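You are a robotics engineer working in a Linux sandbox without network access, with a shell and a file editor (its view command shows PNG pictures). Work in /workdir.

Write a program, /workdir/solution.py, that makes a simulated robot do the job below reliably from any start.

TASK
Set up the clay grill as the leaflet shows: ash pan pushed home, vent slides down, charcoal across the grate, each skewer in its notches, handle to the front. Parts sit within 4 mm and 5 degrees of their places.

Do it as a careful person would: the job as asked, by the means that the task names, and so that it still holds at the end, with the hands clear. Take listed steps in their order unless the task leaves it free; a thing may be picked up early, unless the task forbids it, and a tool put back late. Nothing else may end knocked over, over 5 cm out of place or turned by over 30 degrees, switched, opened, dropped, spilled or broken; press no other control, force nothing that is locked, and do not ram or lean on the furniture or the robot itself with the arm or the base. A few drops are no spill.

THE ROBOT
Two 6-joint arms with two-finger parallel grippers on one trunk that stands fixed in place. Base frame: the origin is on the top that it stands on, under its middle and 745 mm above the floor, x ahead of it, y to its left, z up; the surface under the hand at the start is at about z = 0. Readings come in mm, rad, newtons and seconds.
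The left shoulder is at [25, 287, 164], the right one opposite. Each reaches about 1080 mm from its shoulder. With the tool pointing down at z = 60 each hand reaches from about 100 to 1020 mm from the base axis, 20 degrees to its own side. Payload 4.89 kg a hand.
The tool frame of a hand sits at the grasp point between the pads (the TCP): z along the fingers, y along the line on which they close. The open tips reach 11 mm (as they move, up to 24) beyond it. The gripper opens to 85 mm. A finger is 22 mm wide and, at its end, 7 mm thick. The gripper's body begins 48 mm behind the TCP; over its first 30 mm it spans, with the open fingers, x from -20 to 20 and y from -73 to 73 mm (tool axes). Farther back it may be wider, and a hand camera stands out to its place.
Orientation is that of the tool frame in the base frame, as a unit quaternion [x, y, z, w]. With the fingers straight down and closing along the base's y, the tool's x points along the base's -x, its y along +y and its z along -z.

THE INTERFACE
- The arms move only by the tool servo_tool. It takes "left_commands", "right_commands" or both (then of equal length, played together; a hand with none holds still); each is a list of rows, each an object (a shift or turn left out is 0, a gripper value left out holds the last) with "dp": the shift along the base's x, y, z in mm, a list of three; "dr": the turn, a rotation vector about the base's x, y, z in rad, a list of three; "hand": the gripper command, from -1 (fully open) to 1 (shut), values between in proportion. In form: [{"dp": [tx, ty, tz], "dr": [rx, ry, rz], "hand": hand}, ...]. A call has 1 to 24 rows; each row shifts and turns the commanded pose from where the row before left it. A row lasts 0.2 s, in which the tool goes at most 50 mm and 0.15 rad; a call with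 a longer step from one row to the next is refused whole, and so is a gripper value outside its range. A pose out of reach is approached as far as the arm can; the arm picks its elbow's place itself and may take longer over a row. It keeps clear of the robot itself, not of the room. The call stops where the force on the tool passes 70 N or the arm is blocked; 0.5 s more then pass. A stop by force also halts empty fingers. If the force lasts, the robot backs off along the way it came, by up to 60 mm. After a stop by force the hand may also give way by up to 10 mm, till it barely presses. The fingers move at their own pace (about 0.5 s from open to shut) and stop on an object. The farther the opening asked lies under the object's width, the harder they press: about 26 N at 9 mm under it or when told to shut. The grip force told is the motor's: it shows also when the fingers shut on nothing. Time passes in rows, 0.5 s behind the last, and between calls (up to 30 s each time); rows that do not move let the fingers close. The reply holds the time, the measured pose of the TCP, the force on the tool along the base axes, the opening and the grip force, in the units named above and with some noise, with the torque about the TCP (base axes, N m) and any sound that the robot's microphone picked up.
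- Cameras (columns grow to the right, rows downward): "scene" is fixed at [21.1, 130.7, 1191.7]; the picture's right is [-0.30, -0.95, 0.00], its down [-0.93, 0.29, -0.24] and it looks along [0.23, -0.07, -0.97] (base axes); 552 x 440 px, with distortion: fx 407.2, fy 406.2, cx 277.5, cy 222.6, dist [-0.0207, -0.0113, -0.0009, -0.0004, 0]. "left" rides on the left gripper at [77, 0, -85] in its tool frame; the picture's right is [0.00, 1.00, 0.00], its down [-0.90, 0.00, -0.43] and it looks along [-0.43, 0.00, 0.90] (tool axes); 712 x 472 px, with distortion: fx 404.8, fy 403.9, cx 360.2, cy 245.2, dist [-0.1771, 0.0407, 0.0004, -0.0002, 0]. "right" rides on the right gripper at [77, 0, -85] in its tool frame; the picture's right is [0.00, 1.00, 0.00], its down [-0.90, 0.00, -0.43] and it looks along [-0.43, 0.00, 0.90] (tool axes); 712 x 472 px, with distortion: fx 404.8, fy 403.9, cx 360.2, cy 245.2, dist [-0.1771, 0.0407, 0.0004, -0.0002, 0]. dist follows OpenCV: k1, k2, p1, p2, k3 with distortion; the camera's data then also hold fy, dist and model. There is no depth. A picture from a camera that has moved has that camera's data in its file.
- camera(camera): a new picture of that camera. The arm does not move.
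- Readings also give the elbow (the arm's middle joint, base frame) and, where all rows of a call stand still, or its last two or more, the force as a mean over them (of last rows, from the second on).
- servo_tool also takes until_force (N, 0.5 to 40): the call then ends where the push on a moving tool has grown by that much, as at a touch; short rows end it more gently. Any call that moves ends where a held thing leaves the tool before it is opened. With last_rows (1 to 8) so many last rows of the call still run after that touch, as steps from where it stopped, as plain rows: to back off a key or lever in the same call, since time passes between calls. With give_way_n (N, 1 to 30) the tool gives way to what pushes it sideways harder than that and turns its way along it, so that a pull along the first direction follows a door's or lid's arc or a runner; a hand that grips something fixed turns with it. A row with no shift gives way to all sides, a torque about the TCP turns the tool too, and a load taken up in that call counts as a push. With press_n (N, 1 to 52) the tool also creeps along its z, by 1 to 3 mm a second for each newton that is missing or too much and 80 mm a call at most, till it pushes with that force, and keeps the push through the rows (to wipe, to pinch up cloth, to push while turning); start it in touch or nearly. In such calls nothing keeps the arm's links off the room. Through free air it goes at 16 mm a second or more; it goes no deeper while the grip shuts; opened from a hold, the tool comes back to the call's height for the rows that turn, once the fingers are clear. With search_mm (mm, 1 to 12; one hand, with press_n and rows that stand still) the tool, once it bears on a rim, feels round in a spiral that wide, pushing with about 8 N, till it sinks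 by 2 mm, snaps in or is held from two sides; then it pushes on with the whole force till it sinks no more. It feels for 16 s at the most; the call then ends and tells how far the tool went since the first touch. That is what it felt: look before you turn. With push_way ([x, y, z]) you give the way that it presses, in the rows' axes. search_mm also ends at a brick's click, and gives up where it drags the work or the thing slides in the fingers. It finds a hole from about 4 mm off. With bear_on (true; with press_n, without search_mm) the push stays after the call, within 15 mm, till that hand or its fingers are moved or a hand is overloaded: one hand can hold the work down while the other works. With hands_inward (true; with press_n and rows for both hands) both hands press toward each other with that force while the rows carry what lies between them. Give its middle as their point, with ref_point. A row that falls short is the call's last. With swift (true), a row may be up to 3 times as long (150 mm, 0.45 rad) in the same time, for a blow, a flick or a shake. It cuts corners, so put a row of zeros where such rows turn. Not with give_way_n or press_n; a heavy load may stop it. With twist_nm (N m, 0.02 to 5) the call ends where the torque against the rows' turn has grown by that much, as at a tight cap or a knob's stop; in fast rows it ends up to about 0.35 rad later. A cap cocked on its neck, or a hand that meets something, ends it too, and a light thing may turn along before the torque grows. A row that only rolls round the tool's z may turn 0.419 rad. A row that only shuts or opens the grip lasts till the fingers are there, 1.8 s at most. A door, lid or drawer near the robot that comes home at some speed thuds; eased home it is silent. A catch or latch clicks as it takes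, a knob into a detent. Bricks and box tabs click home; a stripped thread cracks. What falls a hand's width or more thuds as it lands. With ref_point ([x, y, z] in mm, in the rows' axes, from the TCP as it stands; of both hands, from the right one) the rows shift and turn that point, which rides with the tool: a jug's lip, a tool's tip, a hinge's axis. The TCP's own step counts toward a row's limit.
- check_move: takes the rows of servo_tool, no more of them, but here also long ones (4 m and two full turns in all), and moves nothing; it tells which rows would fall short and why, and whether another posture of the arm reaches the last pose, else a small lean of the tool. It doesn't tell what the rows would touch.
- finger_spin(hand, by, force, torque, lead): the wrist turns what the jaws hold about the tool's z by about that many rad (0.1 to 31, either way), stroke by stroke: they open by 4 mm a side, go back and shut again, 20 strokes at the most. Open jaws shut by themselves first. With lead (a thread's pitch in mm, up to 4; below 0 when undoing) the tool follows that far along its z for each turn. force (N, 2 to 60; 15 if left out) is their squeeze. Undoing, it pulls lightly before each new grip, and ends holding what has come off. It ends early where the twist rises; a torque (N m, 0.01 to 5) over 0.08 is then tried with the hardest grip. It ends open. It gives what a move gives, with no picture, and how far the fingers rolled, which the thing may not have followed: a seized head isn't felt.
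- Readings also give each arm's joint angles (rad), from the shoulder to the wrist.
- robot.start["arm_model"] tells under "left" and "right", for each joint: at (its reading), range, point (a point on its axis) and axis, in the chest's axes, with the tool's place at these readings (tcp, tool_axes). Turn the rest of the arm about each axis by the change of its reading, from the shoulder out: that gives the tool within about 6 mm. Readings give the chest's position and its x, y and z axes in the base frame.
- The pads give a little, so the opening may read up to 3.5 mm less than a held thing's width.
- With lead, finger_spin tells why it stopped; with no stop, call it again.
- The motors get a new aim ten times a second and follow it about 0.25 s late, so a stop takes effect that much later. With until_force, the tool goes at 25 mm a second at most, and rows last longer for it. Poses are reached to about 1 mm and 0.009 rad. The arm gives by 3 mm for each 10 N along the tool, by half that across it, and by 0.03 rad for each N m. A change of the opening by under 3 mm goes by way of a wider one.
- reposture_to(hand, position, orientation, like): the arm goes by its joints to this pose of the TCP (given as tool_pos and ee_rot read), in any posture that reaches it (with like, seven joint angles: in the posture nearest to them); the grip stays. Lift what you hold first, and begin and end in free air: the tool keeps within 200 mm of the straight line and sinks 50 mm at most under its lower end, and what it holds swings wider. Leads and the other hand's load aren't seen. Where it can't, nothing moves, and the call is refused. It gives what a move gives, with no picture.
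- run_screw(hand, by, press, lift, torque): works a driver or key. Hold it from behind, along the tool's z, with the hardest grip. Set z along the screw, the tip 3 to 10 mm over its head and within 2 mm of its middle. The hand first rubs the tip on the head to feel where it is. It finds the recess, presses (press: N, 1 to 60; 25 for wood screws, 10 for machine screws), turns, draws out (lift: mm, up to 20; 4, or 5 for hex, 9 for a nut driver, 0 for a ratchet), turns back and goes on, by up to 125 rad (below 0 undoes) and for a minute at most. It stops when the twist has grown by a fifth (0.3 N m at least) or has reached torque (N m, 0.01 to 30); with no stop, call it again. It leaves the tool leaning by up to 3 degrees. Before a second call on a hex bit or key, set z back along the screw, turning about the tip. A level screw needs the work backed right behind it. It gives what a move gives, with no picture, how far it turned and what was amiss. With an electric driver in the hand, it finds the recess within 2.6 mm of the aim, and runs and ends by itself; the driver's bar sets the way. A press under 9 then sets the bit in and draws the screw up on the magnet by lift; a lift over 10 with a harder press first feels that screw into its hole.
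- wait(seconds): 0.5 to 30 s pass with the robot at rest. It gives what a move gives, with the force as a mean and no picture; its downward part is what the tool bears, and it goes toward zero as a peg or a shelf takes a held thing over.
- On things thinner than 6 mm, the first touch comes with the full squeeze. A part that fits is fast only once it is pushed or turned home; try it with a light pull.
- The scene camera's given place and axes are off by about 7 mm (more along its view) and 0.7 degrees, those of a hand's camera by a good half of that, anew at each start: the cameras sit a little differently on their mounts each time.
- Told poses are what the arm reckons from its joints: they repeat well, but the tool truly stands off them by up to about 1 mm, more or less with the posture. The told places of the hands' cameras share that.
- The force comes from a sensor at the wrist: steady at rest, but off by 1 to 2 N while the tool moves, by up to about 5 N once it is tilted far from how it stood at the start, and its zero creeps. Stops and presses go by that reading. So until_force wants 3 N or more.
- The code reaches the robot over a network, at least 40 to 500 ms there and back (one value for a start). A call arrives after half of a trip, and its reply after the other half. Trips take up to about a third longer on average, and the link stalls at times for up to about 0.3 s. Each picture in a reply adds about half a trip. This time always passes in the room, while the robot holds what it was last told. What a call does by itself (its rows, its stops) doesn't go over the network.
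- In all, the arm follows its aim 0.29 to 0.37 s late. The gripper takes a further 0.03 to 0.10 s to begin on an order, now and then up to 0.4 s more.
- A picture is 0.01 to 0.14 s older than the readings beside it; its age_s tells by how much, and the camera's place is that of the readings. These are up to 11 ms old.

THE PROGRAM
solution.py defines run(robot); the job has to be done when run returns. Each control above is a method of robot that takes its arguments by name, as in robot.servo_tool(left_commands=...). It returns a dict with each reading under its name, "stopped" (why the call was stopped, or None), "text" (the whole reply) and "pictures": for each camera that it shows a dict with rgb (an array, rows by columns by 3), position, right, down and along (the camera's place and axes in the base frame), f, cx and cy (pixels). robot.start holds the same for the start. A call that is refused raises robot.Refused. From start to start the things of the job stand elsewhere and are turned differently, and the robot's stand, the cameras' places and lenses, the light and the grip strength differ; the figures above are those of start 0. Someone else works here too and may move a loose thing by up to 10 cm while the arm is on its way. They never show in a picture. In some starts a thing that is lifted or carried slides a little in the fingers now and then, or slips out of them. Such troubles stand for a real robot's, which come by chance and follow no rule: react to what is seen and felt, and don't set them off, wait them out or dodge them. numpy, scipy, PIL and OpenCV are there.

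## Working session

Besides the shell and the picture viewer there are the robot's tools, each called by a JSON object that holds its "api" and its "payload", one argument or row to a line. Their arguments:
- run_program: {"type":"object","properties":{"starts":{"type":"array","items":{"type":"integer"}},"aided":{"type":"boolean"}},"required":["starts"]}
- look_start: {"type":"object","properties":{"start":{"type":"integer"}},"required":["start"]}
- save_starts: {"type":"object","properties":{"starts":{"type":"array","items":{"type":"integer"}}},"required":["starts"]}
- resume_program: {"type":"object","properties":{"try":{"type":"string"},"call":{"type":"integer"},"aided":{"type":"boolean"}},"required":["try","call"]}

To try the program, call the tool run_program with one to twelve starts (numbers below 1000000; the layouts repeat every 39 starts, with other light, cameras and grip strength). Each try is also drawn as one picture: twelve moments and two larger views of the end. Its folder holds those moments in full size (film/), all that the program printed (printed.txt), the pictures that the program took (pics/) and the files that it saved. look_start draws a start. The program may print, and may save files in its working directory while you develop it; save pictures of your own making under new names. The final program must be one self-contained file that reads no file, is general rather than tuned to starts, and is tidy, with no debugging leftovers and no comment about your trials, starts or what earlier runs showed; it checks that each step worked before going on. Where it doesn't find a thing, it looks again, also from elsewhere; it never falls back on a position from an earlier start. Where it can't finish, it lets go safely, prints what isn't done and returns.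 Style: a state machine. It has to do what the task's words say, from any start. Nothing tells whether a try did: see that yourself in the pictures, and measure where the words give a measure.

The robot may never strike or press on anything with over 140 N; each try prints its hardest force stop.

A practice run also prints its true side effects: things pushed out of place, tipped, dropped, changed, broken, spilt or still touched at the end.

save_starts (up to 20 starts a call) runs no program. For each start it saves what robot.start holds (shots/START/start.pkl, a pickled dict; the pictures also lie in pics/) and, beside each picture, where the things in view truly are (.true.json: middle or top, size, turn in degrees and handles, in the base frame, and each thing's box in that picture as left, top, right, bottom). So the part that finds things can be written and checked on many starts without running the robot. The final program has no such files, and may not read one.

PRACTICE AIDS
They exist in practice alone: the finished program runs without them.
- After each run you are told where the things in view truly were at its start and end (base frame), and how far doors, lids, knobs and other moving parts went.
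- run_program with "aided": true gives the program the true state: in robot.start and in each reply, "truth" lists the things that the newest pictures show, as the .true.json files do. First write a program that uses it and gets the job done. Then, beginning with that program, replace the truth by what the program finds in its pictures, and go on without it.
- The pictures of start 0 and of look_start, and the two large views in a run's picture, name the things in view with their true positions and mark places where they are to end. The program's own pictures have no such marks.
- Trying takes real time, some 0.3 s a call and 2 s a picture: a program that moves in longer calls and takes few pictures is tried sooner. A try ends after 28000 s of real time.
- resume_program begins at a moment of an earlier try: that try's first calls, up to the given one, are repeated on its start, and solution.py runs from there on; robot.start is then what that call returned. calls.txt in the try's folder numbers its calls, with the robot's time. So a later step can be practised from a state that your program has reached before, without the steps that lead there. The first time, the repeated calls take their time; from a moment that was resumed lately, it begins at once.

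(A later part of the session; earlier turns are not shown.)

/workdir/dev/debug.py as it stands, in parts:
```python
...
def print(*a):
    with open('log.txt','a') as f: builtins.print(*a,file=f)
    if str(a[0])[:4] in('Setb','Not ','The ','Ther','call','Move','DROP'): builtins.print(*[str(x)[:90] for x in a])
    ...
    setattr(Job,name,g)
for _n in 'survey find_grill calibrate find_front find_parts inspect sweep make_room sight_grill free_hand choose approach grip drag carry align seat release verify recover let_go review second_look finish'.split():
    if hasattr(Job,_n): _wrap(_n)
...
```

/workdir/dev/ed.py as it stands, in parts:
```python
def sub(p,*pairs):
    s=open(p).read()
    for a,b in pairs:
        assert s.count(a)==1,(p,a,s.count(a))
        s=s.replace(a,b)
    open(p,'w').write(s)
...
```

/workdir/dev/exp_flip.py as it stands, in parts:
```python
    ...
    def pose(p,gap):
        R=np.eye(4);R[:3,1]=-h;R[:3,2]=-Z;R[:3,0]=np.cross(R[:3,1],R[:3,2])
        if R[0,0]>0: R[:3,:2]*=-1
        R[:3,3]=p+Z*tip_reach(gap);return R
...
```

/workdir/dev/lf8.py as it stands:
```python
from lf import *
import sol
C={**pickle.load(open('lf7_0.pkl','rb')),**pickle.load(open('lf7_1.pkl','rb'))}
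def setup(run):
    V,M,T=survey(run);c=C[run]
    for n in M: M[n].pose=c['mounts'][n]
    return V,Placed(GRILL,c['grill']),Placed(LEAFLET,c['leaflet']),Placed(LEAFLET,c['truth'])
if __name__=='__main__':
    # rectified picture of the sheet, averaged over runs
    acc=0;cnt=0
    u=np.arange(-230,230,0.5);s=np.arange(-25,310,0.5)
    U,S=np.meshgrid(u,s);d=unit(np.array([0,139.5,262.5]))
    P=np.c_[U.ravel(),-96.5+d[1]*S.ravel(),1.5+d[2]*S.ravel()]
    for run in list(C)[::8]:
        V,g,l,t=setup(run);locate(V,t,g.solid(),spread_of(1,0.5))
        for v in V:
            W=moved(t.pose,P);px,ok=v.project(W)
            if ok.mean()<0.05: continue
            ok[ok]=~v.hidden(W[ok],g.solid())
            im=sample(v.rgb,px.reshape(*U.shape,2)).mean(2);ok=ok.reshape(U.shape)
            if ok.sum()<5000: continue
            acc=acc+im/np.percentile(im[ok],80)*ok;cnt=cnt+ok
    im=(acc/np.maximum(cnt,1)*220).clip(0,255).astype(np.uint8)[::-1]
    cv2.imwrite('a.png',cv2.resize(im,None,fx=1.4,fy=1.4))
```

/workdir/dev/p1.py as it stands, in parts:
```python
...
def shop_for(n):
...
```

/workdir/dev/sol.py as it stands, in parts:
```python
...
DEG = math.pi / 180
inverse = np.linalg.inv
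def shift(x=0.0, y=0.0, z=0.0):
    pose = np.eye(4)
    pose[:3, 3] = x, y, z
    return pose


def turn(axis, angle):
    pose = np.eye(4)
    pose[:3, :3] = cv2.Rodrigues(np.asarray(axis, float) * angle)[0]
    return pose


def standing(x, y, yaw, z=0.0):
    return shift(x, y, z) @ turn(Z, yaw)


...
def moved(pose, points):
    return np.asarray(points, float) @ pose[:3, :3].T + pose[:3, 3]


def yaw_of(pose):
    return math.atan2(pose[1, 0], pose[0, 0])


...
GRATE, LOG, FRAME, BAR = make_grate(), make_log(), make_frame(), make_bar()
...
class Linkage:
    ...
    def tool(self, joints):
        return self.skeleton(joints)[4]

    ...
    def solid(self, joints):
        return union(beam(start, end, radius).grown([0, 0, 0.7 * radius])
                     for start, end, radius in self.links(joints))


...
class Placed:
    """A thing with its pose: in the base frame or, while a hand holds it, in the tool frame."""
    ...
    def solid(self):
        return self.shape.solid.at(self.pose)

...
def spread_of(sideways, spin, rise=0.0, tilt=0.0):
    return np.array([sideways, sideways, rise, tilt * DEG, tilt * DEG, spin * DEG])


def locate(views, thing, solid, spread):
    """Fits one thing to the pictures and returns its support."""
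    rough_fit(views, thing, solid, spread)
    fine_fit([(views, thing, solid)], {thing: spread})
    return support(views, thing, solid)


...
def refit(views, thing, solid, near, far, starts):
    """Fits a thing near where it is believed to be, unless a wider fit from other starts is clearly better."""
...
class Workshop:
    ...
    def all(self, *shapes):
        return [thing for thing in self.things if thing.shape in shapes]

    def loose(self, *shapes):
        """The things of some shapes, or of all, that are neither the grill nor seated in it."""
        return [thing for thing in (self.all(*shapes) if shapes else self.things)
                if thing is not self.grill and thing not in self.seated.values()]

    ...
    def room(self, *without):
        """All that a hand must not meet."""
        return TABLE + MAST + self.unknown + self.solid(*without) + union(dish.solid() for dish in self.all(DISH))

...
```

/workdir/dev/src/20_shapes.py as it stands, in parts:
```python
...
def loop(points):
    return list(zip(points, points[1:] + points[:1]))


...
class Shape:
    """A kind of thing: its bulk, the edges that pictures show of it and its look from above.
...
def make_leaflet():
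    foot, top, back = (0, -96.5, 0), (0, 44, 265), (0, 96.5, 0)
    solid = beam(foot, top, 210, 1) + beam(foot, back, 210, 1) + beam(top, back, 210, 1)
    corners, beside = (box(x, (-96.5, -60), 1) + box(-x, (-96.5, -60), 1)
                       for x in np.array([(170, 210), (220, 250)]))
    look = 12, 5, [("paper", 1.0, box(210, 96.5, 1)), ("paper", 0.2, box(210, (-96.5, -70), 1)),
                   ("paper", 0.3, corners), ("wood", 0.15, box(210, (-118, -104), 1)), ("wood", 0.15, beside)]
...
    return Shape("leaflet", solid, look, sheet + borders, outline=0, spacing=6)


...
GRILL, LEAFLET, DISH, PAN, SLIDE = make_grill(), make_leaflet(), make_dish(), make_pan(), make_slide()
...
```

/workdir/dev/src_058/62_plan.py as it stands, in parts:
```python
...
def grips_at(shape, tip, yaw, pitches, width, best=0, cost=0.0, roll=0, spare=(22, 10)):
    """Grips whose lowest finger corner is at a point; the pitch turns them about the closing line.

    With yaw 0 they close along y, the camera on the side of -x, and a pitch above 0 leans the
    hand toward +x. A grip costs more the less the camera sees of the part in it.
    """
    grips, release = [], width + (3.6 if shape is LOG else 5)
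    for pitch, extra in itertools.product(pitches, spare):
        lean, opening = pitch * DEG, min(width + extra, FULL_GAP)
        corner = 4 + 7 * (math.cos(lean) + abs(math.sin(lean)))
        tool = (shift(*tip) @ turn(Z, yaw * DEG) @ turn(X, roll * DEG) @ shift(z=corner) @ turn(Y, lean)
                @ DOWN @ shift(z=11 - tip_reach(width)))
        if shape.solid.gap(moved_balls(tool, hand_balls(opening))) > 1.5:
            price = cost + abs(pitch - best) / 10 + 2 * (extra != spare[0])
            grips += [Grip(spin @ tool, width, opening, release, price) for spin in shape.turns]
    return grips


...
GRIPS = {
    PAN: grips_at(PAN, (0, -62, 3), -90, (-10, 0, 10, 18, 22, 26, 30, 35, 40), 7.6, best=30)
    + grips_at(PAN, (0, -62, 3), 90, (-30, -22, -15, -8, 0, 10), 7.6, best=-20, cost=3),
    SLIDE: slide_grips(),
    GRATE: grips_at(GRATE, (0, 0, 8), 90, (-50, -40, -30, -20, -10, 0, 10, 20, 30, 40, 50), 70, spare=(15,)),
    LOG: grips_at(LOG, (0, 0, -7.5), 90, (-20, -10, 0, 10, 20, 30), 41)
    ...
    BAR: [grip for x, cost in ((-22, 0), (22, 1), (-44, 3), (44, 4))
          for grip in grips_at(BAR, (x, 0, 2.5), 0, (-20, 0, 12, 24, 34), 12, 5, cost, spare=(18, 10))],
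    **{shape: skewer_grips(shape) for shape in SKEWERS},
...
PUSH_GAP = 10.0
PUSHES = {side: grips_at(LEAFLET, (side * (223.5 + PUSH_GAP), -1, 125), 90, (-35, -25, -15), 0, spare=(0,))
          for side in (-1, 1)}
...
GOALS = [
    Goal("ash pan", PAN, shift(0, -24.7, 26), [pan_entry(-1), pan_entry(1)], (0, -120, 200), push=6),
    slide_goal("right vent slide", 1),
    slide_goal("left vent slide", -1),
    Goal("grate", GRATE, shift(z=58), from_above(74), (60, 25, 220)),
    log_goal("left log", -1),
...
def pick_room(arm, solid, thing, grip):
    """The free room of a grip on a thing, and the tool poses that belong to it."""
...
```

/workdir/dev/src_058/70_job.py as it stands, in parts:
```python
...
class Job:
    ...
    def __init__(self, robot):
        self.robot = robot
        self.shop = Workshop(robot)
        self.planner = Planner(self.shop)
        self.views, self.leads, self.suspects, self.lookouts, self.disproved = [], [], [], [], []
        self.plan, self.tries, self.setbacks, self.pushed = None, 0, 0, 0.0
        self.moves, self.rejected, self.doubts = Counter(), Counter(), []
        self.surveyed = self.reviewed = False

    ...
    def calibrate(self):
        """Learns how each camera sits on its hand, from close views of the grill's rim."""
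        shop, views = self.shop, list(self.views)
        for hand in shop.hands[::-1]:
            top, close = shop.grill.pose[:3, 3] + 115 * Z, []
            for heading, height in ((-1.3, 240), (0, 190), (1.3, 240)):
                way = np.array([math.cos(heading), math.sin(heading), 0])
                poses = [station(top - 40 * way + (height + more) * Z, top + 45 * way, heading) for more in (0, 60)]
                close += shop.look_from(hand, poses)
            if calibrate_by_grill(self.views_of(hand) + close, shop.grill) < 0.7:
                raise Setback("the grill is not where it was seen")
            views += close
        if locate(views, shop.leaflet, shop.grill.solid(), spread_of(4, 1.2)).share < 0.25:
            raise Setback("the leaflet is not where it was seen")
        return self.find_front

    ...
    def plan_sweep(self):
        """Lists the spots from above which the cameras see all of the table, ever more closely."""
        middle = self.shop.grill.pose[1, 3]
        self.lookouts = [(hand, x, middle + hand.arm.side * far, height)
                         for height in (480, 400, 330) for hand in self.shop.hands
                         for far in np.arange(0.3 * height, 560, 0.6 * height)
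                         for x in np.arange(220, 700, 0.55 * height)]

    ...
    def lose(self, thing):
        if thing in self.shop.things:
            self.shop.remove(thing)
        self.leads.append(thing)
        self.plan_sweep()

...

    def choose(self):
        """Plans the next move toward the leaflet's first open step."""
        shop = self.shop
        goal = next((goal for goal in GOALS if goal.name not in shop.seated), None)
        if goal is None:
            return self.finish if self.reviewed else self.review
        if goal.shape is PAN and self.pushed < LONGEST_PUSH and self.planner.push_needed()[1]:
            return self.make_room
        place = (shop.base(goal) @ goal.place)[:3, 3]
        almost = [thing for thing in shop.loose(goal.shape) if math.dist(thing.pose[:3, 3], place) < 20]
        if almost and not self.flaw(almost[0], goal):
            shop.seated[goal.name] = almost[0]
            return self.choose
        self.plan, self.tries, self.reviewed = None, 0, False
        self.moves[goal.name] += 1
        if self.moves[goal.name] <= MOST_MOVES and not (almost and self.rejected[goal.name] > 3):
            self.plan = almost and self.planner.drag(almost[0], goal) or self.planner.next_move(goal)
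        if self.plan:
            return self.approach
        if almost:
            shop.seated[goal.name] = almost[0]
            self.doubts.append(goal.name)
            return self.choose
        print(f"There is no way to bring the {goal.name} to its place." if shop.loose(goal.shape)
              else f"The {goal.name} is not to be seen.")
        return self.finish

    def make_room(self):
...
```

```bash
cd /workdir/dev && export OMP_NUM_THREADS=1 OPENBLAS_NUM_THREADS=1; python3 - <<'E'
from ed import sub
sub('src/20_shapes.py',
("(0, 44, 265)","(0, 48, 265)"),
('''    sheet = loop([(-210, -96.5, 1.5), (210, -96.5, 1.5), (210, 43, 264), (-210, 43, 264)])
    borders = [((x, -96.5, 1.5), (x, 43, 264)) for x in (-199, 199)]
    return Shape("leaflet", solid, look, sheet + borders, outline=0, spacing=6)
''','''    sheet = loop([(-210, 0, 0), (210, 0, 0), (210, 0, 297), (-210, 0, 297)])
    columns = [((x, 0, 9), (x, 0, 278)) for x in range(-200, 201, 80)]
    rows = [((-200, 0, z), (200, 0, z)) for z in (9, 143)]
    lines = moved(shift(0, -96, 3) @ turn(X, -28.6 * DEG), sheet + columns + rows)
    return Shape("leaflet", solid, look, lines, outline=0, spacing=6)
'''))
E
./build.sh; cat > lf11.py <<'E'
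from lf8 import *
k=int(sys.argv[1]);rnd=np.random.default_rng(k)
for run in list(C)[k::2]:
    V,g,l,t=setup(run);out=[]
    bad=t.pose@standing(*rnd.uniform(-25,25,2),rnd.uniform(-6,6)*DEG)
    for p0 in (l.pose,bad):
        a=Placed(LEAFLET,p0);t0=time.process_time()
        s=refit(V,a,g.solid(),spread_of(4,1.2),spread_of(9,2.5),[p0@shift(y=y) for y in (-20,0,20)]).share
        out.append('%.2f %5.1f %5.1f %4.1f %.1fs'%(s,*err(a,t)[[0,1,5]],time.process_time()-t0))
    print(run,' | '.join(out),err(Placed(LEAFLET,bad),t)[[0,1,5]].round(),flush=True)
E
time (python3 lf11.py 0 > l0.txt 2>&1 & python3 lf11.py 1 > l1.txt 2>&1; wait); cat l0.txt l1.txt | sort -k2 | head -8; echo; cat l0.txt l1.txt | awk '($3*$3>9||$4*$4>9||$9*$9>9||$10*$10>9)'; grep start152 l0.txt l1.txt
```

```text
019_start0 0.64  -1.4  -0.4 -0.1 1.5s | 0.64  -1.4  -0.4 -0.1 1.5s [-12.  -7.  -6.]
038_start80 0.68  -0.7   1.1  0.6 1.1s | 0.68  -0.7   1.1  0.6 1.0s [ 1. 23. -0.]
019_start37 0.74   0.1  -1.0 -0.0 1.1s | 0.74   0.1  -1.0 -0.0 1.1s [ 10. -23.   0.]
039_start116 0.74   0.6  -1.4  0.2 1.3s | 0.74   0.6  -1.4  0.2 1.2s [ 16. -12.  -3.]
056_start29 0.74  -0.6  -0.8  0.1 1.1s | 0.74  -0.6  -0.8  0.1 1.1s [ 9. 19.  2.]
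031_start11 0.75  -0.4  -0.5  0.2 1.2s | 0.75  -0.4  -0.5  0.2 1.3s [ -1. -16.  -3.]
053_start132 0.75  -0.7  -1.5 -0.4 1.4s | 0.75  -0.7  -1.5 -0.4 1.3s [ 9. 24.  5.]
032_start26 0.75  -1.0  -1.0  0.2 1.2s | 0.75  -1.0  -1.0  0.2 1.4s [-13. -25.  -3.]

l0.txt:059_start152 0.84  -0.2  -0.0 -0.0 1.4s | 0.84  -0.2  -0.0 -0.0 1.3s [ 23. -21.  -6.]
real	2m53.560s
user	5m36.401s
sys	0m1.865s
```

```bash
cd /workdir/dev && export OMP_NUM_THREADS=1 OPENBLAS_NUM_THREADS=1; python3 - <<'E'
from ed import sub
sub('src/70_job.py',
('''        if locate(views, shop.leaflet, shop.grill.solid(), spread_of(4, 1.2)).share < 0.25:
''','''        starts = [shop.leaflet.pose @ shift(y=y) for y in (-20, 0, 20)]
        if refit(views, shop.leaflet, shop.grill.solid(), spread_of(4, 1.2), spread_of(9, 2.5), starts).share < 0.4:
'''))
E
./build.sh; cp sim0.txt sim0_old.txt; cp sim1.txt sim1_old.txt; time (timeout 560 python3 sim.py $(seq 0 2 38) > sim0.txt 2>&1 & timeout 560 python3 sim.py $(seq 1 2 37) > sim1.txt 2>&1; wait); cat sim0.txt sim1.txt | sort -n | cut -c1-330
```

```text
0 4 259 push(1.0, 21) push(1.0, 21) <There is no way to bring the ash pan to its place.> <Not done: ash pan, right vent slide, left vent slide, grate, left log, right log, middle log, rim frame, back bar, front bar, dumpling skewer, leek skewer, meatball skewer>
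1 27 1716 pan:l30/4 sli:r13/3 sli:r0/6 gra:l10/3 log:l0/3 log:r10/5 log:r30/7 fra:l0/6 bar:l0/4 bar:l0/5 ske:r0/3 ske:r0/5 ske:r0/4 OK
2 23 1634 pan:l22/4 sli:l0/9 sli:l13/3 gra:l10/3 log:l0/3 log:r30/10 fra:l0/6 bar:l0/4 bar:r0/4 ske:r0/3 ske:r0/3 ske:r0/4 OK
3 18 1646 pan:r26/5 sli:r7/6 sli:r20/4 gra:l0/2 log:r20/5 log:r20/6 fra:r0/6 bar:r0/4 bar:l0/4 ske:r0/3 ske:r0/6 ske:r0/4 OK
4 28 1928 pan:l22/4 sli:l13/3 sli:r13/3 gra:l20/4 log:l0/3 log:l0/3 log:r10/5 fra:l0/6 bar:l0/4 bar:l0/4 ske:r0/3 ske:r0/6 ske:l0/4 OK
5 25 2043 pan:r30/4 sli:l13/3 [slide l0/10 ->[ 560. -193.]] sli:r13/3 gra:r10/3 log:l0/3 log:r10/4 log:r20/6 fra:l0/6 bar:r0/4 bar:l0/4 ske:r0/3 ske:r0/5 ske:r0/4 OK
6 14 1675 pan:r15/11 sli:l0/7 sli:r13/3 gra:l20/4 log:r10/4 fra:r0/6 bar:l0/4 bar:l0/4 ske:r0/3 ske:r0/6 ske:r0/4 OK
7 25 1954 pan:r30/4 sli:l13/5 sli:r7/7 gra:r0/6 log:l0/3 log:l0/3 log:r20/6 fra:l0/6 bar:l0/4 bar:l0/4 ske:r0/3 ske:r0/6 ske:r0/4 OK
8 19 1620 pan:l30/4 sli:l45/14 sli:l20/4 gra:l20/4 log:l0/3 log:l0/7 fra:l0/6 bar:l0/4 bar:r0/4 ske:r0/3 ske:r0/6 ske:r0/4 OK
9 21 1961 pan:r30/4 sli:l0/9 sli:r7/4 gra:l0/2 log:r0/4 log:r20/5 [log r30/12 ->[ 280. -440.]] log:r20/6 fra:r0/6 bar:r0/4 bar:l0/4 ske:r0/3 ske:r0/6 ske:r0/4 OK
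10 23 1935 pan:l30/4 sli:l0/9 sli:r13/3 gra:l10/3 log:l0/3 log:l0/3 log:r10/5 fra:l0/6 bar:l0/4 bar:r0/4 ske:r0/3 ske:r0/2 ske:l0/4 OK
11 26 1908 pan:r30/4 sli:l7/5 sli:l13/3 gra:l20/6 log:l0/3 log:r0/3 log:r30/7 fra:l0/6 bar:r0/4 bar:l0/4 ske:r0/3 ske:r0/6 ske:r0/4 OK
12 30 2123 [pan l0/11 ->[280.  29.]] pan:r30/4 sli:l13/3 sli:r13/3 gra:r10/3 log:r0/3 log:r0/3 log:l10/8 fra:l0/6 bar:r0/4 bar:l0/4 ske:l0/3 ske:r0/6 ske:r0/6 OK
13 26 1635 pan:l22/4 sli:l13/3 sli:l13/3 gra:l10/3 log:l0/3 log:r0/3 log:r20/6 fra:l0/6 bar:l0/4 bar:l0/4 ske:r0/3 ske:r0/8 ske:r0/4 OK
14 18 1880 pan:l10/14 sli:r7/6 sli:r13/3 gra:r0/2 log:r0/3 log:r10/5 log:r30/7 fra:r0/6 bar:r0/4 bar:l0/4 ske:r0/3 ske:r0/6 ske:r0/4 OK
15 29 1682 pan:l30/4 sli:l13/3 sli:l7/3 gra:l20/4 log:l0/3 log:r0/3 log:r0/4 fra:l0/6 bar:r0/4 bar:l0/4 ske:r0/3 ske:r0/6 ske:r0/4 OK
16 22 1833 pan:r22/4 sli:r13/3 sli:r13/3 gra:l10/3 log:r0/3 log:r20/6 log:r20/6 fra:r0/6 bar:r0/4 bar:l0/4 ske:r0/3 ske:r0/6 ske:r0/4 OK
17 23 1699 pan:l10/6 sli:l13/3 sli:l13/3 gra:l30/6 log:l0/3 log:l0/3 log:r20/6 fra:l0/6 bar:l0/4 bar:l0/4 ske:r0/3 ske:r0/6 ske:r0/4 OK
18 22 1749 pan:l30/4 sli:l13/3 sli:l7/3 gra:l30/6 log:r0/3 log:r10/5 log:r20/6 fra:r0/6 bar:l0/4 bar:r0/4 ske:r0/4 ske:r0/6 ske:r0/4 OK
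19 3 249 push(1.0, 15) push(1.0, 15) push(1.0, 15) <There is no way to bring the ash pan to its place.> <Not done: ash pan, right vent slide, left vent slide, grate, left log, right log, rim frame, back bar, front bar, dumpling skewer, leek skewer, meatball skewer>
20 28 2103 pan:l10/7 sli:l7/4 sli:r20/4 gra:l20/4 log:r0/3 log:r0/3 [log r45/11 ->[ 240. -183.]] log:r0/4 fra:l0/6 bar:r0/4 bar:l0/4 ske:r0/3 ske:r0/6 ske:l0/4 OK
21 20 1598 pan:l30/4 sli:r13/3 sli:l13/3 gra:l10/3 log:r30/10 fra:l0/6 bar:l0/4 bar:r0/4 ske:r0/3 ske:r0/6 ske:r0/4 OK
22 26 1944 pan:l22/4 sli:l13/3 sli:l13/3 gra:r30/6 log:r0/4 log:l10/4 log:r10/5 fra:l0/6 bar:r0/4 bar:l0/5 ske:l0/3 ske:r0/3 ske:l0/4 OK
23 32 2045 [log r0/4 ->[600. -45.]] pan:l22/4 sli:l0/9 sli:r13/3 gra:l10/3 log:r0/3 log:r10/4 log:r10/5 fra:l0/6 bar:r0/4 bar:l0/4 ske:r0/3 ske:r0/3 ske:r0/4 OK
24 26 1860 pan:l10/6 sli:l13/3 sli:l0/11 gra:l10/3 log:l0/3 log:r0/3 log:l30/13 fra:l0/6 bar:l0/4 bar:r0/5 ske:l0/3 ske:l0/8 ske:l0/4 OK
25 23 1940 pan:l30/4 sli:l13/3 sli:r13/3 gra:l0/2 log:l0/3 log:r0/3 log:l30/11 fra:l0/6 bar:l0/4 bar:l0/4 ske:l0/3 ske:r0/7 ske:l0/4 OK
26 27 1900 pan:r22/6 sli:l13/3 sli:r7/4 gra:l10/3 log:r0/3 log:r10/4 [log r30/10 ->[ 280. -346.]] log:r10/5 fra:r0/6 bar:r0/4 bar:l0/4 ske:r0/3 ske:r0/6 ske:r0/4 OK
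27 26 1860 pan:l22/5 sli:l0/9 sli:l13/3 gra:l20/4 log:r0/3 log:l0/4 log:r20/6 fra:l0/6 bar:r0/4 bar:l0/4 ske:r0/3 ske:r0/6 ske:l0/4 OK
28 32 1816 pan:l26/4 sli:l13/3 sli:l13/5 gra:l20/4 log:l0/3 log:l0/3 log:r0/4 fra:l0/6 bar:l0/4 bar:r0/4 ske:l0/3 ske:r0/2 ske:l0/4 OK
29 25 2159 pan:l10/14 sli:r13/3 sli:r7/6 gra:r0/2 log:r0/4 [log l30/10 ->[ 280. -415.]] log:r10/5 [log r30/9 ->[ 240. -615.]] log:r0/4 fra:r0/6 bar:r0/4 bar:r0/4 ske:r0/3 ske:r0/2 ske:r0/2 OK
30 22 1888 pan:r26/4 sli:l0/9 sli:r13/3 gra:l0/2 log:r0/3 log:r10/4 log:r10/5 fra:r0/6 bar:r0/4 bar:l0/4 ske:r0/3 ske:r0/6 ske:r0/4 OK
31 30 1910 pan:l22/5 [slide l0/10 ->[ 440. -186.]] sli:l13/3 sli:r13/3 gra:l20/4 log:l0/3 log:r0/3 log:r10/5 fra:r0/6 bar:r0/4 bar:l0/4 ske:r0/3 ske:r0/2 ske:r0/4 OK
32 16 1390 pan:l10/6 sli:l13/3 sli:r13/3 gra:l20/4 log:r0/4 log:r0/4 log:r10/5 fra:r0/6 bar:r0/4 <There is no way to bring the front bar to its place.> <Not done: front bar, dumpling skewer, leek skewer, meatball skewer>
33 29 1740 pan:l30/4 sli:l13/3 sli:l20/5 gra:l10/3 log:r0/4 log:l0/3 log:r0/4 fra:l0/6 bar:r0/4 bar:l0/4 ske:r0/3 ske:r0/6 ske:r0/4 OK
34 28 2365 [pan r10/17 ->[ 280. -201.]] pan:l22/8 sli:r13/3 sli:r13/3 gra:r0/2 log:r0/4 log:r20/6 [log r30/10 ->[ 280. -441.]] log:r10/4 fra:r0/6 bar:r0/4 bar:r0/4 ske:r0/3 ske:r0/2 ske:r0/2 OK
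35 21 1850 pan:l18/5 sli:l0/9 sli:r13/3 gra:l30/6 log:l0/3 log:r0/3 log:r20/6 fra:l0/6 bar:r12/5 bar:l0/8 ske:r0/3 ske:r0/3 ske:r0/4 OK
36 25 1959 pan:r22/6 sli:l13/3 sli:l13/3 gra:l20/4 log:r0/3 log:l0/3 log:r10/5 fra:l0/6 bar:r0/4 bar:l0/4 ske:r0/3 ske:r0/6 ske:r0/4 OK
37 28 1925 [log l0/4 ->[600.  27.]] pan:l18/6 sli:l0/9 sli:l13/3 gra:l20/5 log:l0/3 log:l0/3 fra:l0/6 bar:r0/4 bar:l0/4 ske:r0/3 ske:r0/3 ske:l0/4 OK
38 23 1991 push(1.0, 9) push(1.0, 9) push(1.0, 9) push(1.0, 9) [pan r10/12 ->[ 640. -334.]] pan:r30/4 sli:r0/6 sli:r7/4 gra:r0/2 log:r0/3 log:r0/4 log:r20/6 fra:r0/6 bar:l0/4 bar:r0/4 ske:r0/4 ske:r0/2 ske:r0/5 OK
real	7m38.206s
user	15m2.827s
sys	0m0.901s
```

```bash
cd /workdir/dev && export OMP_NUM_THREADS=1 OPENBLAS_NUM_THREADS=1; python3 - <<'E'
from ed import sub
sub('src/62_plan.py',("PUSH_GAP), -1, 125)","PUSH_GAP), -18, 125)"))
E
./build.sh; (timeout 500 python3 sim.py 0 38 > s1.txt 2>&1 & timeout 500 python3 sim.py 19 > s2.txt 2>&1; wait); cat s1.txt s2.txt | cut -c1-300; cat > b1.py <<'E'
from p1 import *
print({s:len(g) for s,g in PUSHES.items()})
for n in range(39):
    shop=shop_for(n);L=shop.leaflet
    for t in shop.all(BAR):
        p=inverse(L.pose)@t.pose
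        if abs(p[0,3])<260 and p[1,3]>-135:
            solid=shop.room(t)
            R=sorted(((pick_room(h.arm,solid,t,g)[0],h.name,g.opening,round(math.degrees(math.acos(-g.tool[2,2])))) for h in shop.hands for g in GRIPS[BAR]),reverse=True)
            print(n,p[:2,3],round(yaw_of(p)/DEG),L.pose[:2,3],[(round(r[0],1),*r[1:]) for r in R[:3]])
E
python3 b1.py; grep -h "leaflet s=\|PLAN notched" ../runs/055_start149/log.txt ../runs/050_start110/log.txt | cut -c1-200
```

```text
0 27 2116 push(1.0, 21) pan:r22/5 sli:l0/7 sli:l13/3 gra:l20/5 log:r0/3 log:l0/3 log:r0/4 fra:r0/6 bar:r0/4 bar:l0/4 ske:r0/4 ske:r0/3 ske:r0/5 OK
38 25 2008 push(1.0, 9) [pan r10/11 ->[ 640. -294.]] pan:r30/4 sli:r0/6 sli:r7/4 gra:r0/2 log:r0/3 log:r0/4 log:r20/6 fra:r0/6 bar:l0/4 bar:r0/4 ske:r0/4 ske:r0/2 ske:r0/5 OK
19 21 1869 push(1.0, 15) pan:r18/5 sli:l13/3 sli:l0/9 gra:l10/3 log:r0/3 log:r30/10 fra:l0/6 bar:r0/4 bar:l0/4 ske:r0/4 ske:r0/2 ske:r0/5 OK
{-1: 3, 1: 3}
0 [-101. -131.] -1 [649. 230.] [(5.5, 'right', 30, 0), (5.5, 'right', 30, 0), (5.5, 'right', 30, 0)]
1 [ -67.15 -122.85] -2 [690. 276.] [(5.5, 'right', 22, 0), (5.5, 'right', 22, 0), (5.5, 'right', 22, 0)]
2 [ -11.32 -132.82] -2 [694. 302.] [(5.5, 'right', 30, 0), (5.5, 'right', 30, 0), (5.5, 'right', 30, 0)]
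4 [ -83.55 -128.99] 2 [683. 242.] [(3.5, 'right', 22, 34), (3.5, 'right', 22, 24), (3.5, 'right', 22, 20)]
5 [ -67.56 -128.44] 2 [683. 258.] [(5.5, 'right', 30, 0), (5.5, 'right', 30, 0), (5.5, 'right', 30, 0)]
8 [ -10.49 -129.44] 4 [692. 311.] [(5.5, 'right', 30, 0), (5.5, 'right', 30, 0), (5.5, 'right', 30, 0)]
9 [   7.78 -127.16] 0 [688. 147.] [(5.5, 'right', 30, 0), (5.5, 'right', 30, 0), (5.5, 'right', 30, 0)]
11 [  20. -131.] 174 [699. 280.] [(5.5, 'right', 30, 0), (5.5, 'right', 30, 0), (5.5, 'right', 30, 0)]
17 [ -84. -126.] 5 [699. 282.] [(5.5, 'left', 30, 0), (5.5, 'left', 30, 0), (5.5, 'left', 30, 0)]
19 [ -89. -134.] -7 [699. 280.] [(5.5, 'right', 30, 0), (5.5, 'right', 30, 0), (5.5, 'right', 22, 0)]
20 [ -70. -126.] 1 [699. 280.] [(5.5, 'right', 22, 0), (5.5, 'right', 22, 0), (5.5, 'left', 30, 0)]
22 [ -84. -123.] 1 [626. 286.] [(5.5, 'right', 22, 0), (5.5, 'right', 22, 0), (5.5, 'right', 22, 0)]
23 [  -7.23 -127.89] 3 [696. 250.] [(5.5, 'right', 30, 0), (5.5, 'right', 30, 0), (5.5, 'right', 30, 0)]
27 [ -40.65 -134.73] -1 [695. 336.] [(5.5, 'left', 30, 0), (5.5, 'left', 30, 0), (5.5, 'left', 30, 0)]
28 [ -52.74 -129.94] 3 [691. 318.] [(5.5, 'left', 30, 0), (5.5, 'left', 30, 0), (5.5, 'left', 30, 0)]
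31 [ -19.45 -130.76] 2 [687. 306.] [(5.5, 'right', 30, 0), (5.5, 'right', 30, 0), (5.5, 'right', 30, 0)]
32 [ 115. -104.] -1 [664. 193.] [(-8.3, 'right', 30, 34), (-8.3, 'right', 22, 34), (-8.3, 'left', 30, 34)]
35 [ -77. -118.] 0 [675. 253.] [(2.0, 'right', 22, 0), (2.0, 'right', 22, 0), (2.0, 'right', 22, 0)]
36 [ -84.27 -129.55] -5 [679. 290.] [(5.5, 'right', 30, 0), (5.5, 'right', 30, 0), (5.5, 'right', 22, 0)]
    fit v[1, 2, 3, 4, 5, 6, 7, 8, 9, 10, 11, 12, 13, 14] leaflet s=0.54 last=[0.54, 107.54] d=[0.  3.4 0. ] r=[ 0.  0. -1.] vs truth [ 1.1  1.4 -0.7] yaw 0.1 tilt 0.0/0
[330 t=636] PLAN notched bar at [559.7  78.4   0.6] -> back bar left lean 0 x [ 1. -0. -0.] open 30 cost 3.7 cpu 2.0
[353 t=676] PLAN notched bar at [ 670.3 -348.4    0.1] -> front bar right lean 0 x [-1.  0. -0.] open 30 cost 3.9 cpu 1.1
    fit v[1, 2, 3, 4, 5, 6, 7, 8, 9, 10, 11, 12, 13, 14] leaflet s=0.59 last=[0.48, 110.09] d=[0.1 2.5 0. ] r=[0.  0.  1.2] vs truth [ 1.2  0.5 -0.7] yaw 0.1 tilt 0.0/0
[258 t=528] PLAN notched bar at [559.8  77.9   0. ] -> back bar left lean 0 x [ 1. -0. -0.] open 30 cost 3.9 cpu 2.1
[281 t=570] PLAN notched bar at [ 670.  -348.5    0. ] -> front bar right lean 0 x [-1.  0. -0.] open 30 cost 4.1 cpu 1.1
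```

```bash
cd /workdir/dev && export OMP_NUM_THREADS=1 OPENBLAS_NUM_THREADS=1; python3 - <<'E'
from ed import sub
sub('src/62_plan.py',
("2 * (extra != spare[0])","2 * spare.index(extra)"),
("(-20, 0, 12, 24, 34), 12, 5, cost, spare=(18, 10))]","(-20, 0, 12, 24, 34), 12, 5, cost, spare=(18, 10, 5))]"))
sub('src/70_job.py',
("self.moves, self.rejected, self.doubts = Counter(), Counter(), []","self.moves, self.rejected, self.doubts, self.impasses = Counter(), Counter(), [], []"),
('''    def choose(self):
        """Plans the next move toward the leaflet's first open step."""
        shop = self.shop
        goal = next((goal for goal in GOALS if goal.name not in shop.seated), None)
''','''    def open_goal(self):
        return next((goal for goal in GOALS if goal.name not in self.shop.seated), None)

    def choose(self):
        """Plans the next move toward the leaflet's first open step."""
        shop, goal = self.shop, self.open_goal()
'''),
('''        print(f"There is no way to bring the {goal.name} to its place." if shop.loose(goal.shape)
              else f"The {goal.name} is not to be seen.")
        return self.finish
''','''        return self.reconsider

    def reconsider(self):
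        """Where there is no plan for a step, seeks its parts anew; the second time it gives up."""
        goal = self.open_goal()
        things = self.shop.loose(goal.shape)
        if goal.name in self.impasses:
            print(f"There is no way to bring the {goal.name} to its place." if things
                  else f"The {goal.name} is not to be seen.")
            return self.finish
        self.impasses.append(goal.name)
        self.disproved = []
        for thing in things:
            self.lose(thing)
        self.plan_sweep()
        return self.take_stock
'''))
E
sed -i 's/second_look finish/second_look reconsider finish/; s/'"'"'sight_grill'"'"','"'"'second_look'"'"'/'"'"'sight_grill'"'"','"'"'second_look'"'"','"'"'reconsider'"'"'/' debug.py; ./build.sh dev/debug.py; python3 b1.py | grep "^35\|^4 "; grep -c reconsider debug.py
```

```text
4 [ -83.55 -128.99] 2 [683. 242.] [(5.5, 'right', 17, 0), (5.5, 'right', 17, 0), (5.5, 'right', 17, 0)]
35 [ -77. -118.] 0 [675. 253.] [(3.0, 'right', 17, 0), (3.0, 'right', 17, 0), (3.0, 'right', 17, 0)]
2
```

{"api": "run_program", "payload": {
  "starts": [152,156,175,155,191,1],
  "aided": true
}}

```text
start 152: the program ran to its end; ended at 754 s after 389 calls; force stops 0; side effects: none; picture: runs/060_start152/film.png
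truly, at the start (base frame, mm): clay grill middle [450.0, 14.0, 58.0], turned -92.0 degrees; ash pan middle [252.0, 64.0, 15.0], turned -82.0 degrees; fire grate middle [184.0, 288.0, 11.0], turned -96.0 degrees; charcoal log middle [157.0, -147.0, 18.0], turned 98.0 degrees; charcoal log middle [285.0, -104.0, 18.0], turned -97.0 degrees; vent slide middle [275.0, -181.0, 22.0], turned -58.0 degrees; vent slide middle [436.0, -167.0, 22.0], turned 115.0 degrees; rim frame middle [445.0, 300.0, 13.0], turned -94.0 degrees; notched bar middle [557.0, 330.0, 8.0], turned -90.0 degrees; notched bar middle [564.0, -114.0, 8.0], turned -91.0 degrees; dumpling skewer middle [439.0, -304.0, 18.0], turned -90.0 degrees; leek skewer middle [394.0, -451.0, 11.0], turned 2.0 degrees; meatball skewer middle [438.0, -252.0, 18.0], turned -90.0 degrees; leaflet middle [675.0, 253.0, 133.0], turned -90.0 degrees; square dish middle [440.0, -304.0, 6.0], turned -90.0 degrees
truly, at the end (base frame, mm): clay grill middle [450.0, 14.0, 58.0], turned -92.0 degrees; ash pan middle [424.0, 14.0, 41.0], turned -92.0 degrees; fire grate middle [451.0, 15.0, 69.0], turned -92.0 degrees; charcoal log middle [448.0, -50.0, 82.0], turned 88.0 degrees; charcoal log middle [452.0, 80.0, 82.0], turned -92.0 degrees; charcoal log middle [450.0, 14.0, 82.0], turned 88.0 degrees; vent slide middle [456.0, 155.0, 52.0], turned 88.0 degrees; vent slide middle [445.0, -127.0, 52.0], turned -92.0 degrees; rim frame middle [450.0, 14.0, 116.0], turned -92.0 degrees; notched bar middle [396.0, 15.0, 127.0], turned -92.0 degrees; notched bar middle [505.0, 11.0, 127.0], turned -92.0 degrees; dumpling skewer middle [437.0, 79.0, 130.0], turned -92.0 degrees; leek skewer middle [432.0, 13.0, 130.0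], turned -92.0 degrees; meatball skewer middle [431.0, -53.0, 130.0], turned -92.0 degrees
Setback: the log is not where it was seen
The grill is set up.
calls 389 pics 89 time 753.7 cpu 66.537154434

start 156: the program ran to its end; ended at 958 s after 480 calls; force stops 0; side effects: none; picture: runs/060_start156/film.png
truly, at the start (base frame, mm): clay grill middle [445.0, -33.0, 58.0], turned 81.0 degrees; ash pan middle [262.0, -55.0, 15.0], turned -90.0 degrees; fire grate middle [204.0, 316.0, 11.0], turned -94.0 degrees; charcoal log middle [112.0, 114.0, 18.0], turned -3.0 degrees; charcoal log middle [104.0, -136.0, 18.0], turned -131.0 degrees; charcoal log middle [195.0, -212.0, 18.0], turned -174.0 degrees; vent slide middle [335.0, -239.0, 22.0], turned -97.0 degrees; vent slide middle [434.0, -221.0, 22.0], turned 110.0 degrees; rim frame middle [372.0, 269.0, 13.0], turned 92.0 degrees; notched bar middle [518.0, 331.0, 8.0], turned -91.0 degrees; notched bar middle [615.0, -309.0, 8.0], turned -108.0 degrees; dumpling skewer middle [318.0, -376.0, 18.0], turned -86.0 degrees; leek skewer middle [341.0, -484.0, 12.0], turned -119.0 degrees; meatball skewer middle [315.0, -324.0, 18.0], turned -86.0 degrees; leaflet middle [649.0, 230.0, 133.0], turned -90.0 degrees; square dish middle [319.0, -376.0, 6.0], turned -86.0 degrees
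truly, at the end (base frame, mm): clay grill middle [429.0, -59.0, 58.0], turned 88.0 degrees; ash pan middle [454.0, -60.0, 41.0], turned 88.0 degrees; fire grate middle [430.0, -59.0, 69.0], turned 88.0 degrees; charcoal log middle [433.0, 8.0, 82.0], turned 88.0 degrees; charcoal log middle [426.0, -125.0, 82.0], turned -92.0 degrees; charcoal log middle [430.0, -57.0, 82.0], turned -92.0 degrees; vent slide middle [424.0, -199.0, 52.0], turned -92.0 degrees; vent slide middle [435.0, 82.0, 52.0], turned 88.0 degrees; rim frame middle [428.0, -59.0, 116.0], turned 88.0 degrees; notched bar middle [484.0, -60.0, 127.0], turned -92.0 degrees; notched bar middle [373.0, -57.0, 127.0], turned -92.0 degrees; dumpling skewer middle [446.0, -125.0, 130.0], turned 88.0 degrees; leek skewer middle [447.0, -60.0, 130.0], turned 88.0 degrees; meatball skewer middle [450.0, 6.0, 130.0], turned 88.0 degrees; pine panel middle [401.0, 700.0, 78.0], turned -90.0 degrees; pine panel middle [357.0, 700.0, 78.0], turned -90.0 degrees
Setback: the ash pan stays 97 mm short of its place
The grill is set up.
calls 480 pics 98 time 957.6 cpu 82.728417288

start 175: the program ran to its end; ended at 862 s after 432 calls; force stops 0; side effects: none; picture: runs/060_start175/film.png
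truly, at the start (base frame, mm): clay grill middle [479.0, 33.0, 58.0], turned 71.0 degrees; ash pan middle [261.0, 6.0, 15.0], turned -93.0 degrees; fire grate middle [209.0, 259.0, 11.0], turned -118.0 degrees; charcoal log middle [222.0, -183.0, 18.0], turned -61.0 degrees; charcoal log middle [243.0, -424.0, 18.0], turned -21.0 degrees; charcoal log middle [65.0, -232.0, 18.0], turned -38.0 degrees; vent slide middle [383.0, -155.0, 22.0], turned -89.0 degrees; vent slide middle [514.0, -160.0, 22.0], turned 108.0 degrees; rim frame middle [422.0, 343.0, 13.0], turned -95.0 degrees; notched bar middle [565.0, 369.0, 8.0], turned -97.0 degrees; notched bar middle [664.0, -206.0, 8.0], turned -110.0 degrees; dumpling skewer middle [425.0, -315.0, 18.0], turned -90.0 degrees; leek skewer middle [529.0, -468.0, 11.0], turned 85.0 degrees; meatball skewer middle [425.0, -263.0, 18.0], turned -90.0 degrees; leaflet middle [699.0, 280.0, 133.0], turned -90.0 degrees; square dish middle [427.0, -315.0, 6.0], turned -90.0 degrees
truly, at the end (base frame, mm): clay grill middle [478.0, 33.0, 58.0], turned 71.0 degrees; ash pan middle [502.0, 23.0, 41.0], turned 71.0 degrees; fire grate middle [478.0, 34.0, 69.0], turned -109.0 degrees; charcoal log middle [458.0, -29.0, 82.0], turned 71.0 degrees; charcoal log middle [480.0, 31.0, 82.0], turned 71.0 degrees; charcoal log middle [502.0, 96.0, 82.0], turned -108.0 degrees; vent slide middle [432.0, -101.0, 52.0], turned -109.0 degrees; rim frame middle [479.0, 33.0, 116.0], turned -109.0 degrees; notched bar middle [532.0, 16.0, 127.0], turned -109.0 degrees; notched bar middle [428.0, 50.0, 127.0], turned -109.0 degrees; dumpling skewer middle [471.0, -34.0, 130.0], turned 71.0 degrees; leek skewer middle [493.0, 28.0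, 130.0], turned 71.0 degrees; meatball skewer middle [515.0, 90.0, 130.0], turned 71.0 degrees
Setback: the log is not where it was seen
Setback: the left hand stopped on its way: stopped in row 2 (left hand): the held thing left the to
The grill is set up.
calls 432 pics 101 time 861.6 cpu 82.281365886

start 155: the program ran to its end; ended at 887 s after 443 calls; force stops 0; side effects: none; picture: runs/060_start155/film.png
truly, at the start (base frame, mm): clay grill middle [470.0, -285.0, 58.0], turned 90.0 degrees; ash pan middle [266.0, -208.0, 15.0], turned -62.0 degrees; fire grate middle [188.0, 46.0, 11.0], turned -64.0 degrees; charcoal log middle [200.0, -682.0, 18.0], turned 64.0 degrees; charcoal log middle [292.0, -595.0, 18.0], turned -91.0 degrees; charcoal log middle [255.0, -497.0, 18.0], turned 21.0 degrees; vent slide middle [315.0, -383.0, 22.0], turned -104.0 degrees; vent slide middle [432.0, -480.0, 22.0], turned 96.0 degrees; rim frame middle [416.0, 70.0, 13.0], turned -103.0 degrees; notched bar middle [546.0, -10.0, 8.0], turned -87.0 degrees; notched bar middle [611.0, -609.0, 8.0], turned 81.0 degrees; dumpling skewer middle [450.0, -604.0, 18.0], turned -88.0 degrees; leek skewer middle [425.0, -768.0, 11.0], turned -60.0 degrees; meatball skewer middle [448.0, -552.0, 18.0], turned -88.0 degrees; leaflet middle [690.0, 7.0, 133.0], turned -92.0 degrees
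truly, at the end (base frame, mm): clay grill middle [470.0, -285.0, 58.0], turned 90.0 degrees; ash pan middle [495.0, -285.0, 41.0], turned 90.0 degrees; fire grate middle [470.0, -284.0, 69.0], turned -90.0 degrees; charcoal log middle [470.0, -219.0, 82.0], turned 89.0 degrees; charcoal log middle [471.0, -350.0, 82.0], turned -90.0 degrees; charcoal log middle [471.0, -284.0, 82.0], turned 90.0 degrees; vent slide middle [470.0, -426.0, 52.0], turned -90.0 degrees; rim frame middle [470.0, -285.0, 116.0], turned -90.0 degrees; notched bar middle [415.0, -286.0, 127.0], turned -90.0 degrees; notched bar middle [525.0, -284.0, 127.0], turned 90.0 degrees; dumpling skewer middle [488.0, -351.0, 130.0], turned 90.0 degrees; leek skewer middle [485.0, -284.0, 130.0], turned 90.0 degrees; meatball skewer middle [487.0, -219.0, 130.0], turned 90.0 degrees; pine panel middle [406.0, 450.0, 78.0], turned -90.0 degrees; maple panel middle [355.0, 450.0, 78.0], turned -90.0 degrees; pine panel middle [450.0, 450.0, 78.0], turned -90.0 degrees
Setback: the ash pan is not where it was seen
Setback: the log is not where it was seen
The grill is set up.
calls 443 pics 99 time 886.9 cpu 81.100857615

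start 191: the program ran to its end; ended at 760 s after 379 calls; force stops 0; side effects: none; picture: runs/060_start191/film.png
truly, at the start (base frame, mm): clay grill middle [450.0, 14.0, 58.0], turned -92.0 degrees; fire grate middle [184.0, 288.0, 11.0], turned -96.0 degrees; charcoal log middle [157.0, -147.0, 18.0], turned 98.0 degrees; charcoal log middle [285.0, -104.0, 18.0], turned -97.0 degrees; charcoal log middle [265.0, -438.0, 18.0], turned -34.0 degrees; vent slide middle [275.0, -181.0, 22.0], turned -58.0 degrees; vent slide middle [436.0, -167.0, 22.0], turned 115.0 degrees; rim frame middle [445.0, 300.0, 13.0], turned -94.0 degrees; notched bar middle [557.0, 330.0, 8.0], turned -90.0 degrees; notched bar middle [564.0, -114.0, 8.0], turned -91.0 degrees; dumpling skewer middle [439.0, -304.0, 18.0], turned -90.0 degrees; leek skewer middle [394.0, -451.0, 11.0], turned 2.0 degrees; meatball skewer middle [438.0, -252.0, 18.0], turned -90.0 degrees; leaflet middle [675.0, 253.0, 133.0], turned -90.0 degrees; square dish middle [440.0, -304.0, 6.0], turned -90.0 degrees
truly, at the end (base frame, mm): clay grill middle [450.0, 14.0, 58.0], turned -92.0 degrees; ash pan middle [424.0, 15.0, 41.0], turned -92.0 degrees; fire grate middle [448.0, 14.0, 69.0], turned -92.0 degrees; charcoal log middle [446.0, -54.0, 82.0], turned 88.0 degrees; charcoal log middle [454.0, 80.0, 82.0], turned -93.0 degrees; charcoal log middle [450.0, 14.0, 82.0], turned 88.0 degrees; vent slide middle [456.0, 155.0, 52.0], turned 88.0 degrees; vent slide middle [444.0, -126.0, 52.0], turned -92.0 degrees; rim frame middle [451.0, 14.0, 116.0], turned -92.0 degrees; notched bar middle [396.0, 16.0, 127.0], turned -92.0 degrees; notched bar middle [506.0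, 12.0, 127.0], turned -92.0 degrees; dumpling skewer middle [436.0, 81.0, 130.0], turned -92.0 degrees; leek skewer middle [432.0, 14.0, 130.0], turned -92.0 degrees; meatball skewer middle [431.0, -51.0, 130.0], turned -92.0 degrees
The grill is set up.
calls 379 pics 86 time 759.8 cpu 68.561896524

start 1: the program ran to its end; ended at 728 s after 387 calls; force stops 0; side effects: none; picture: runs/060_start1/film.png
truly, at the start (base frame, mm): clay grill middle [467.0, 40.0, 58.0], turned -95.0 degrees; ash pan middle [300.0, 62.0, 15.0], turned -89.0 degrees; fire grate middle [272.0, 331.0, 11.0], turned -109.0 degrees; charcoal log middle [242.0, -293.0, 18.0], turned 156.0 degrees; charcoal log middle [179.0, 118.0, 18.0], turned -170.0 degrees; charcoal log middle [256.0, -444.0, 18.0], turned 36.0 degrees; vent slide middle [372.0, -150.0, 22.0], turned -76.0 degrees; vent slide middle [505.0, -157.0, 22.0], turned 116.0 degrees; rim frame middle [449.0, 367.0, 13.0], turned 91.0 degrees; notched bar middle [566.0, 341.0, 8.0], turned -91.0 degrees; notched bar middle [672.0, -141.0, 8.0], turned 136.0 degrees; dumpling skewer middle [444.0, -303.0, 18.0], turned -95.0 degrees; leek skewer middle [439.0, -354.0, 16.0], turned -95.0 degrees; meatball skewer middle [449.0, -251.0, 18.0], turned -95.0 degrees; leaflet middle [690.0, 276.0, 133.0], turned -89.0 degrees; square dish middle [446.0, -303.0, 6.0], turned -95.0 degrees
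truly, at the end (base frame, mm): clay grill middle [468.0, 40.0, 58.0], turned -95.0 degrees; ash pan middle [442.0, 42.0, 41.0], turned -95.0 degrees; fire grate middle [467.0, 40.0, 69.0], turned 85.0 degrees; charcoal log middle [464.0, -26.0, 82.0], turned -95.0 degrees; charcoal log middle [474.0, 105.0, 82.0], turned -94.0 degrees; charcoal log middle [466.0, 40.0, 82.0], turned 85.0 degrees; vent slide middle [456.0, -100.0, 52.0], turned -95.0 degrees; vent slide middle [480.0, 180.0, 52.0], turned 85.0 degrees; rim frame middle [468.0, 39.0, 116.0], turned 85.0 degrees; notched bar middle [414.0, 44.0, 127.0], turned -95.0 degrees; notched bar middle [523.0, 35.0, 127.0], turned 85.0 degrees; dumpling skewer middle [457.0, 106.0, 130.0], turned -95.0 degrees; leek skewer middle [452.0, 41.0, 130.0], turned -94.0 degrees; meatball skewer middle [446.0, -25.0, 130.0], turned -95.0 degrees
Setback: the grate is not where it was seen
The grill is set up.
calls 387 pics 89 time 728.2 cpu 78.668735749
```

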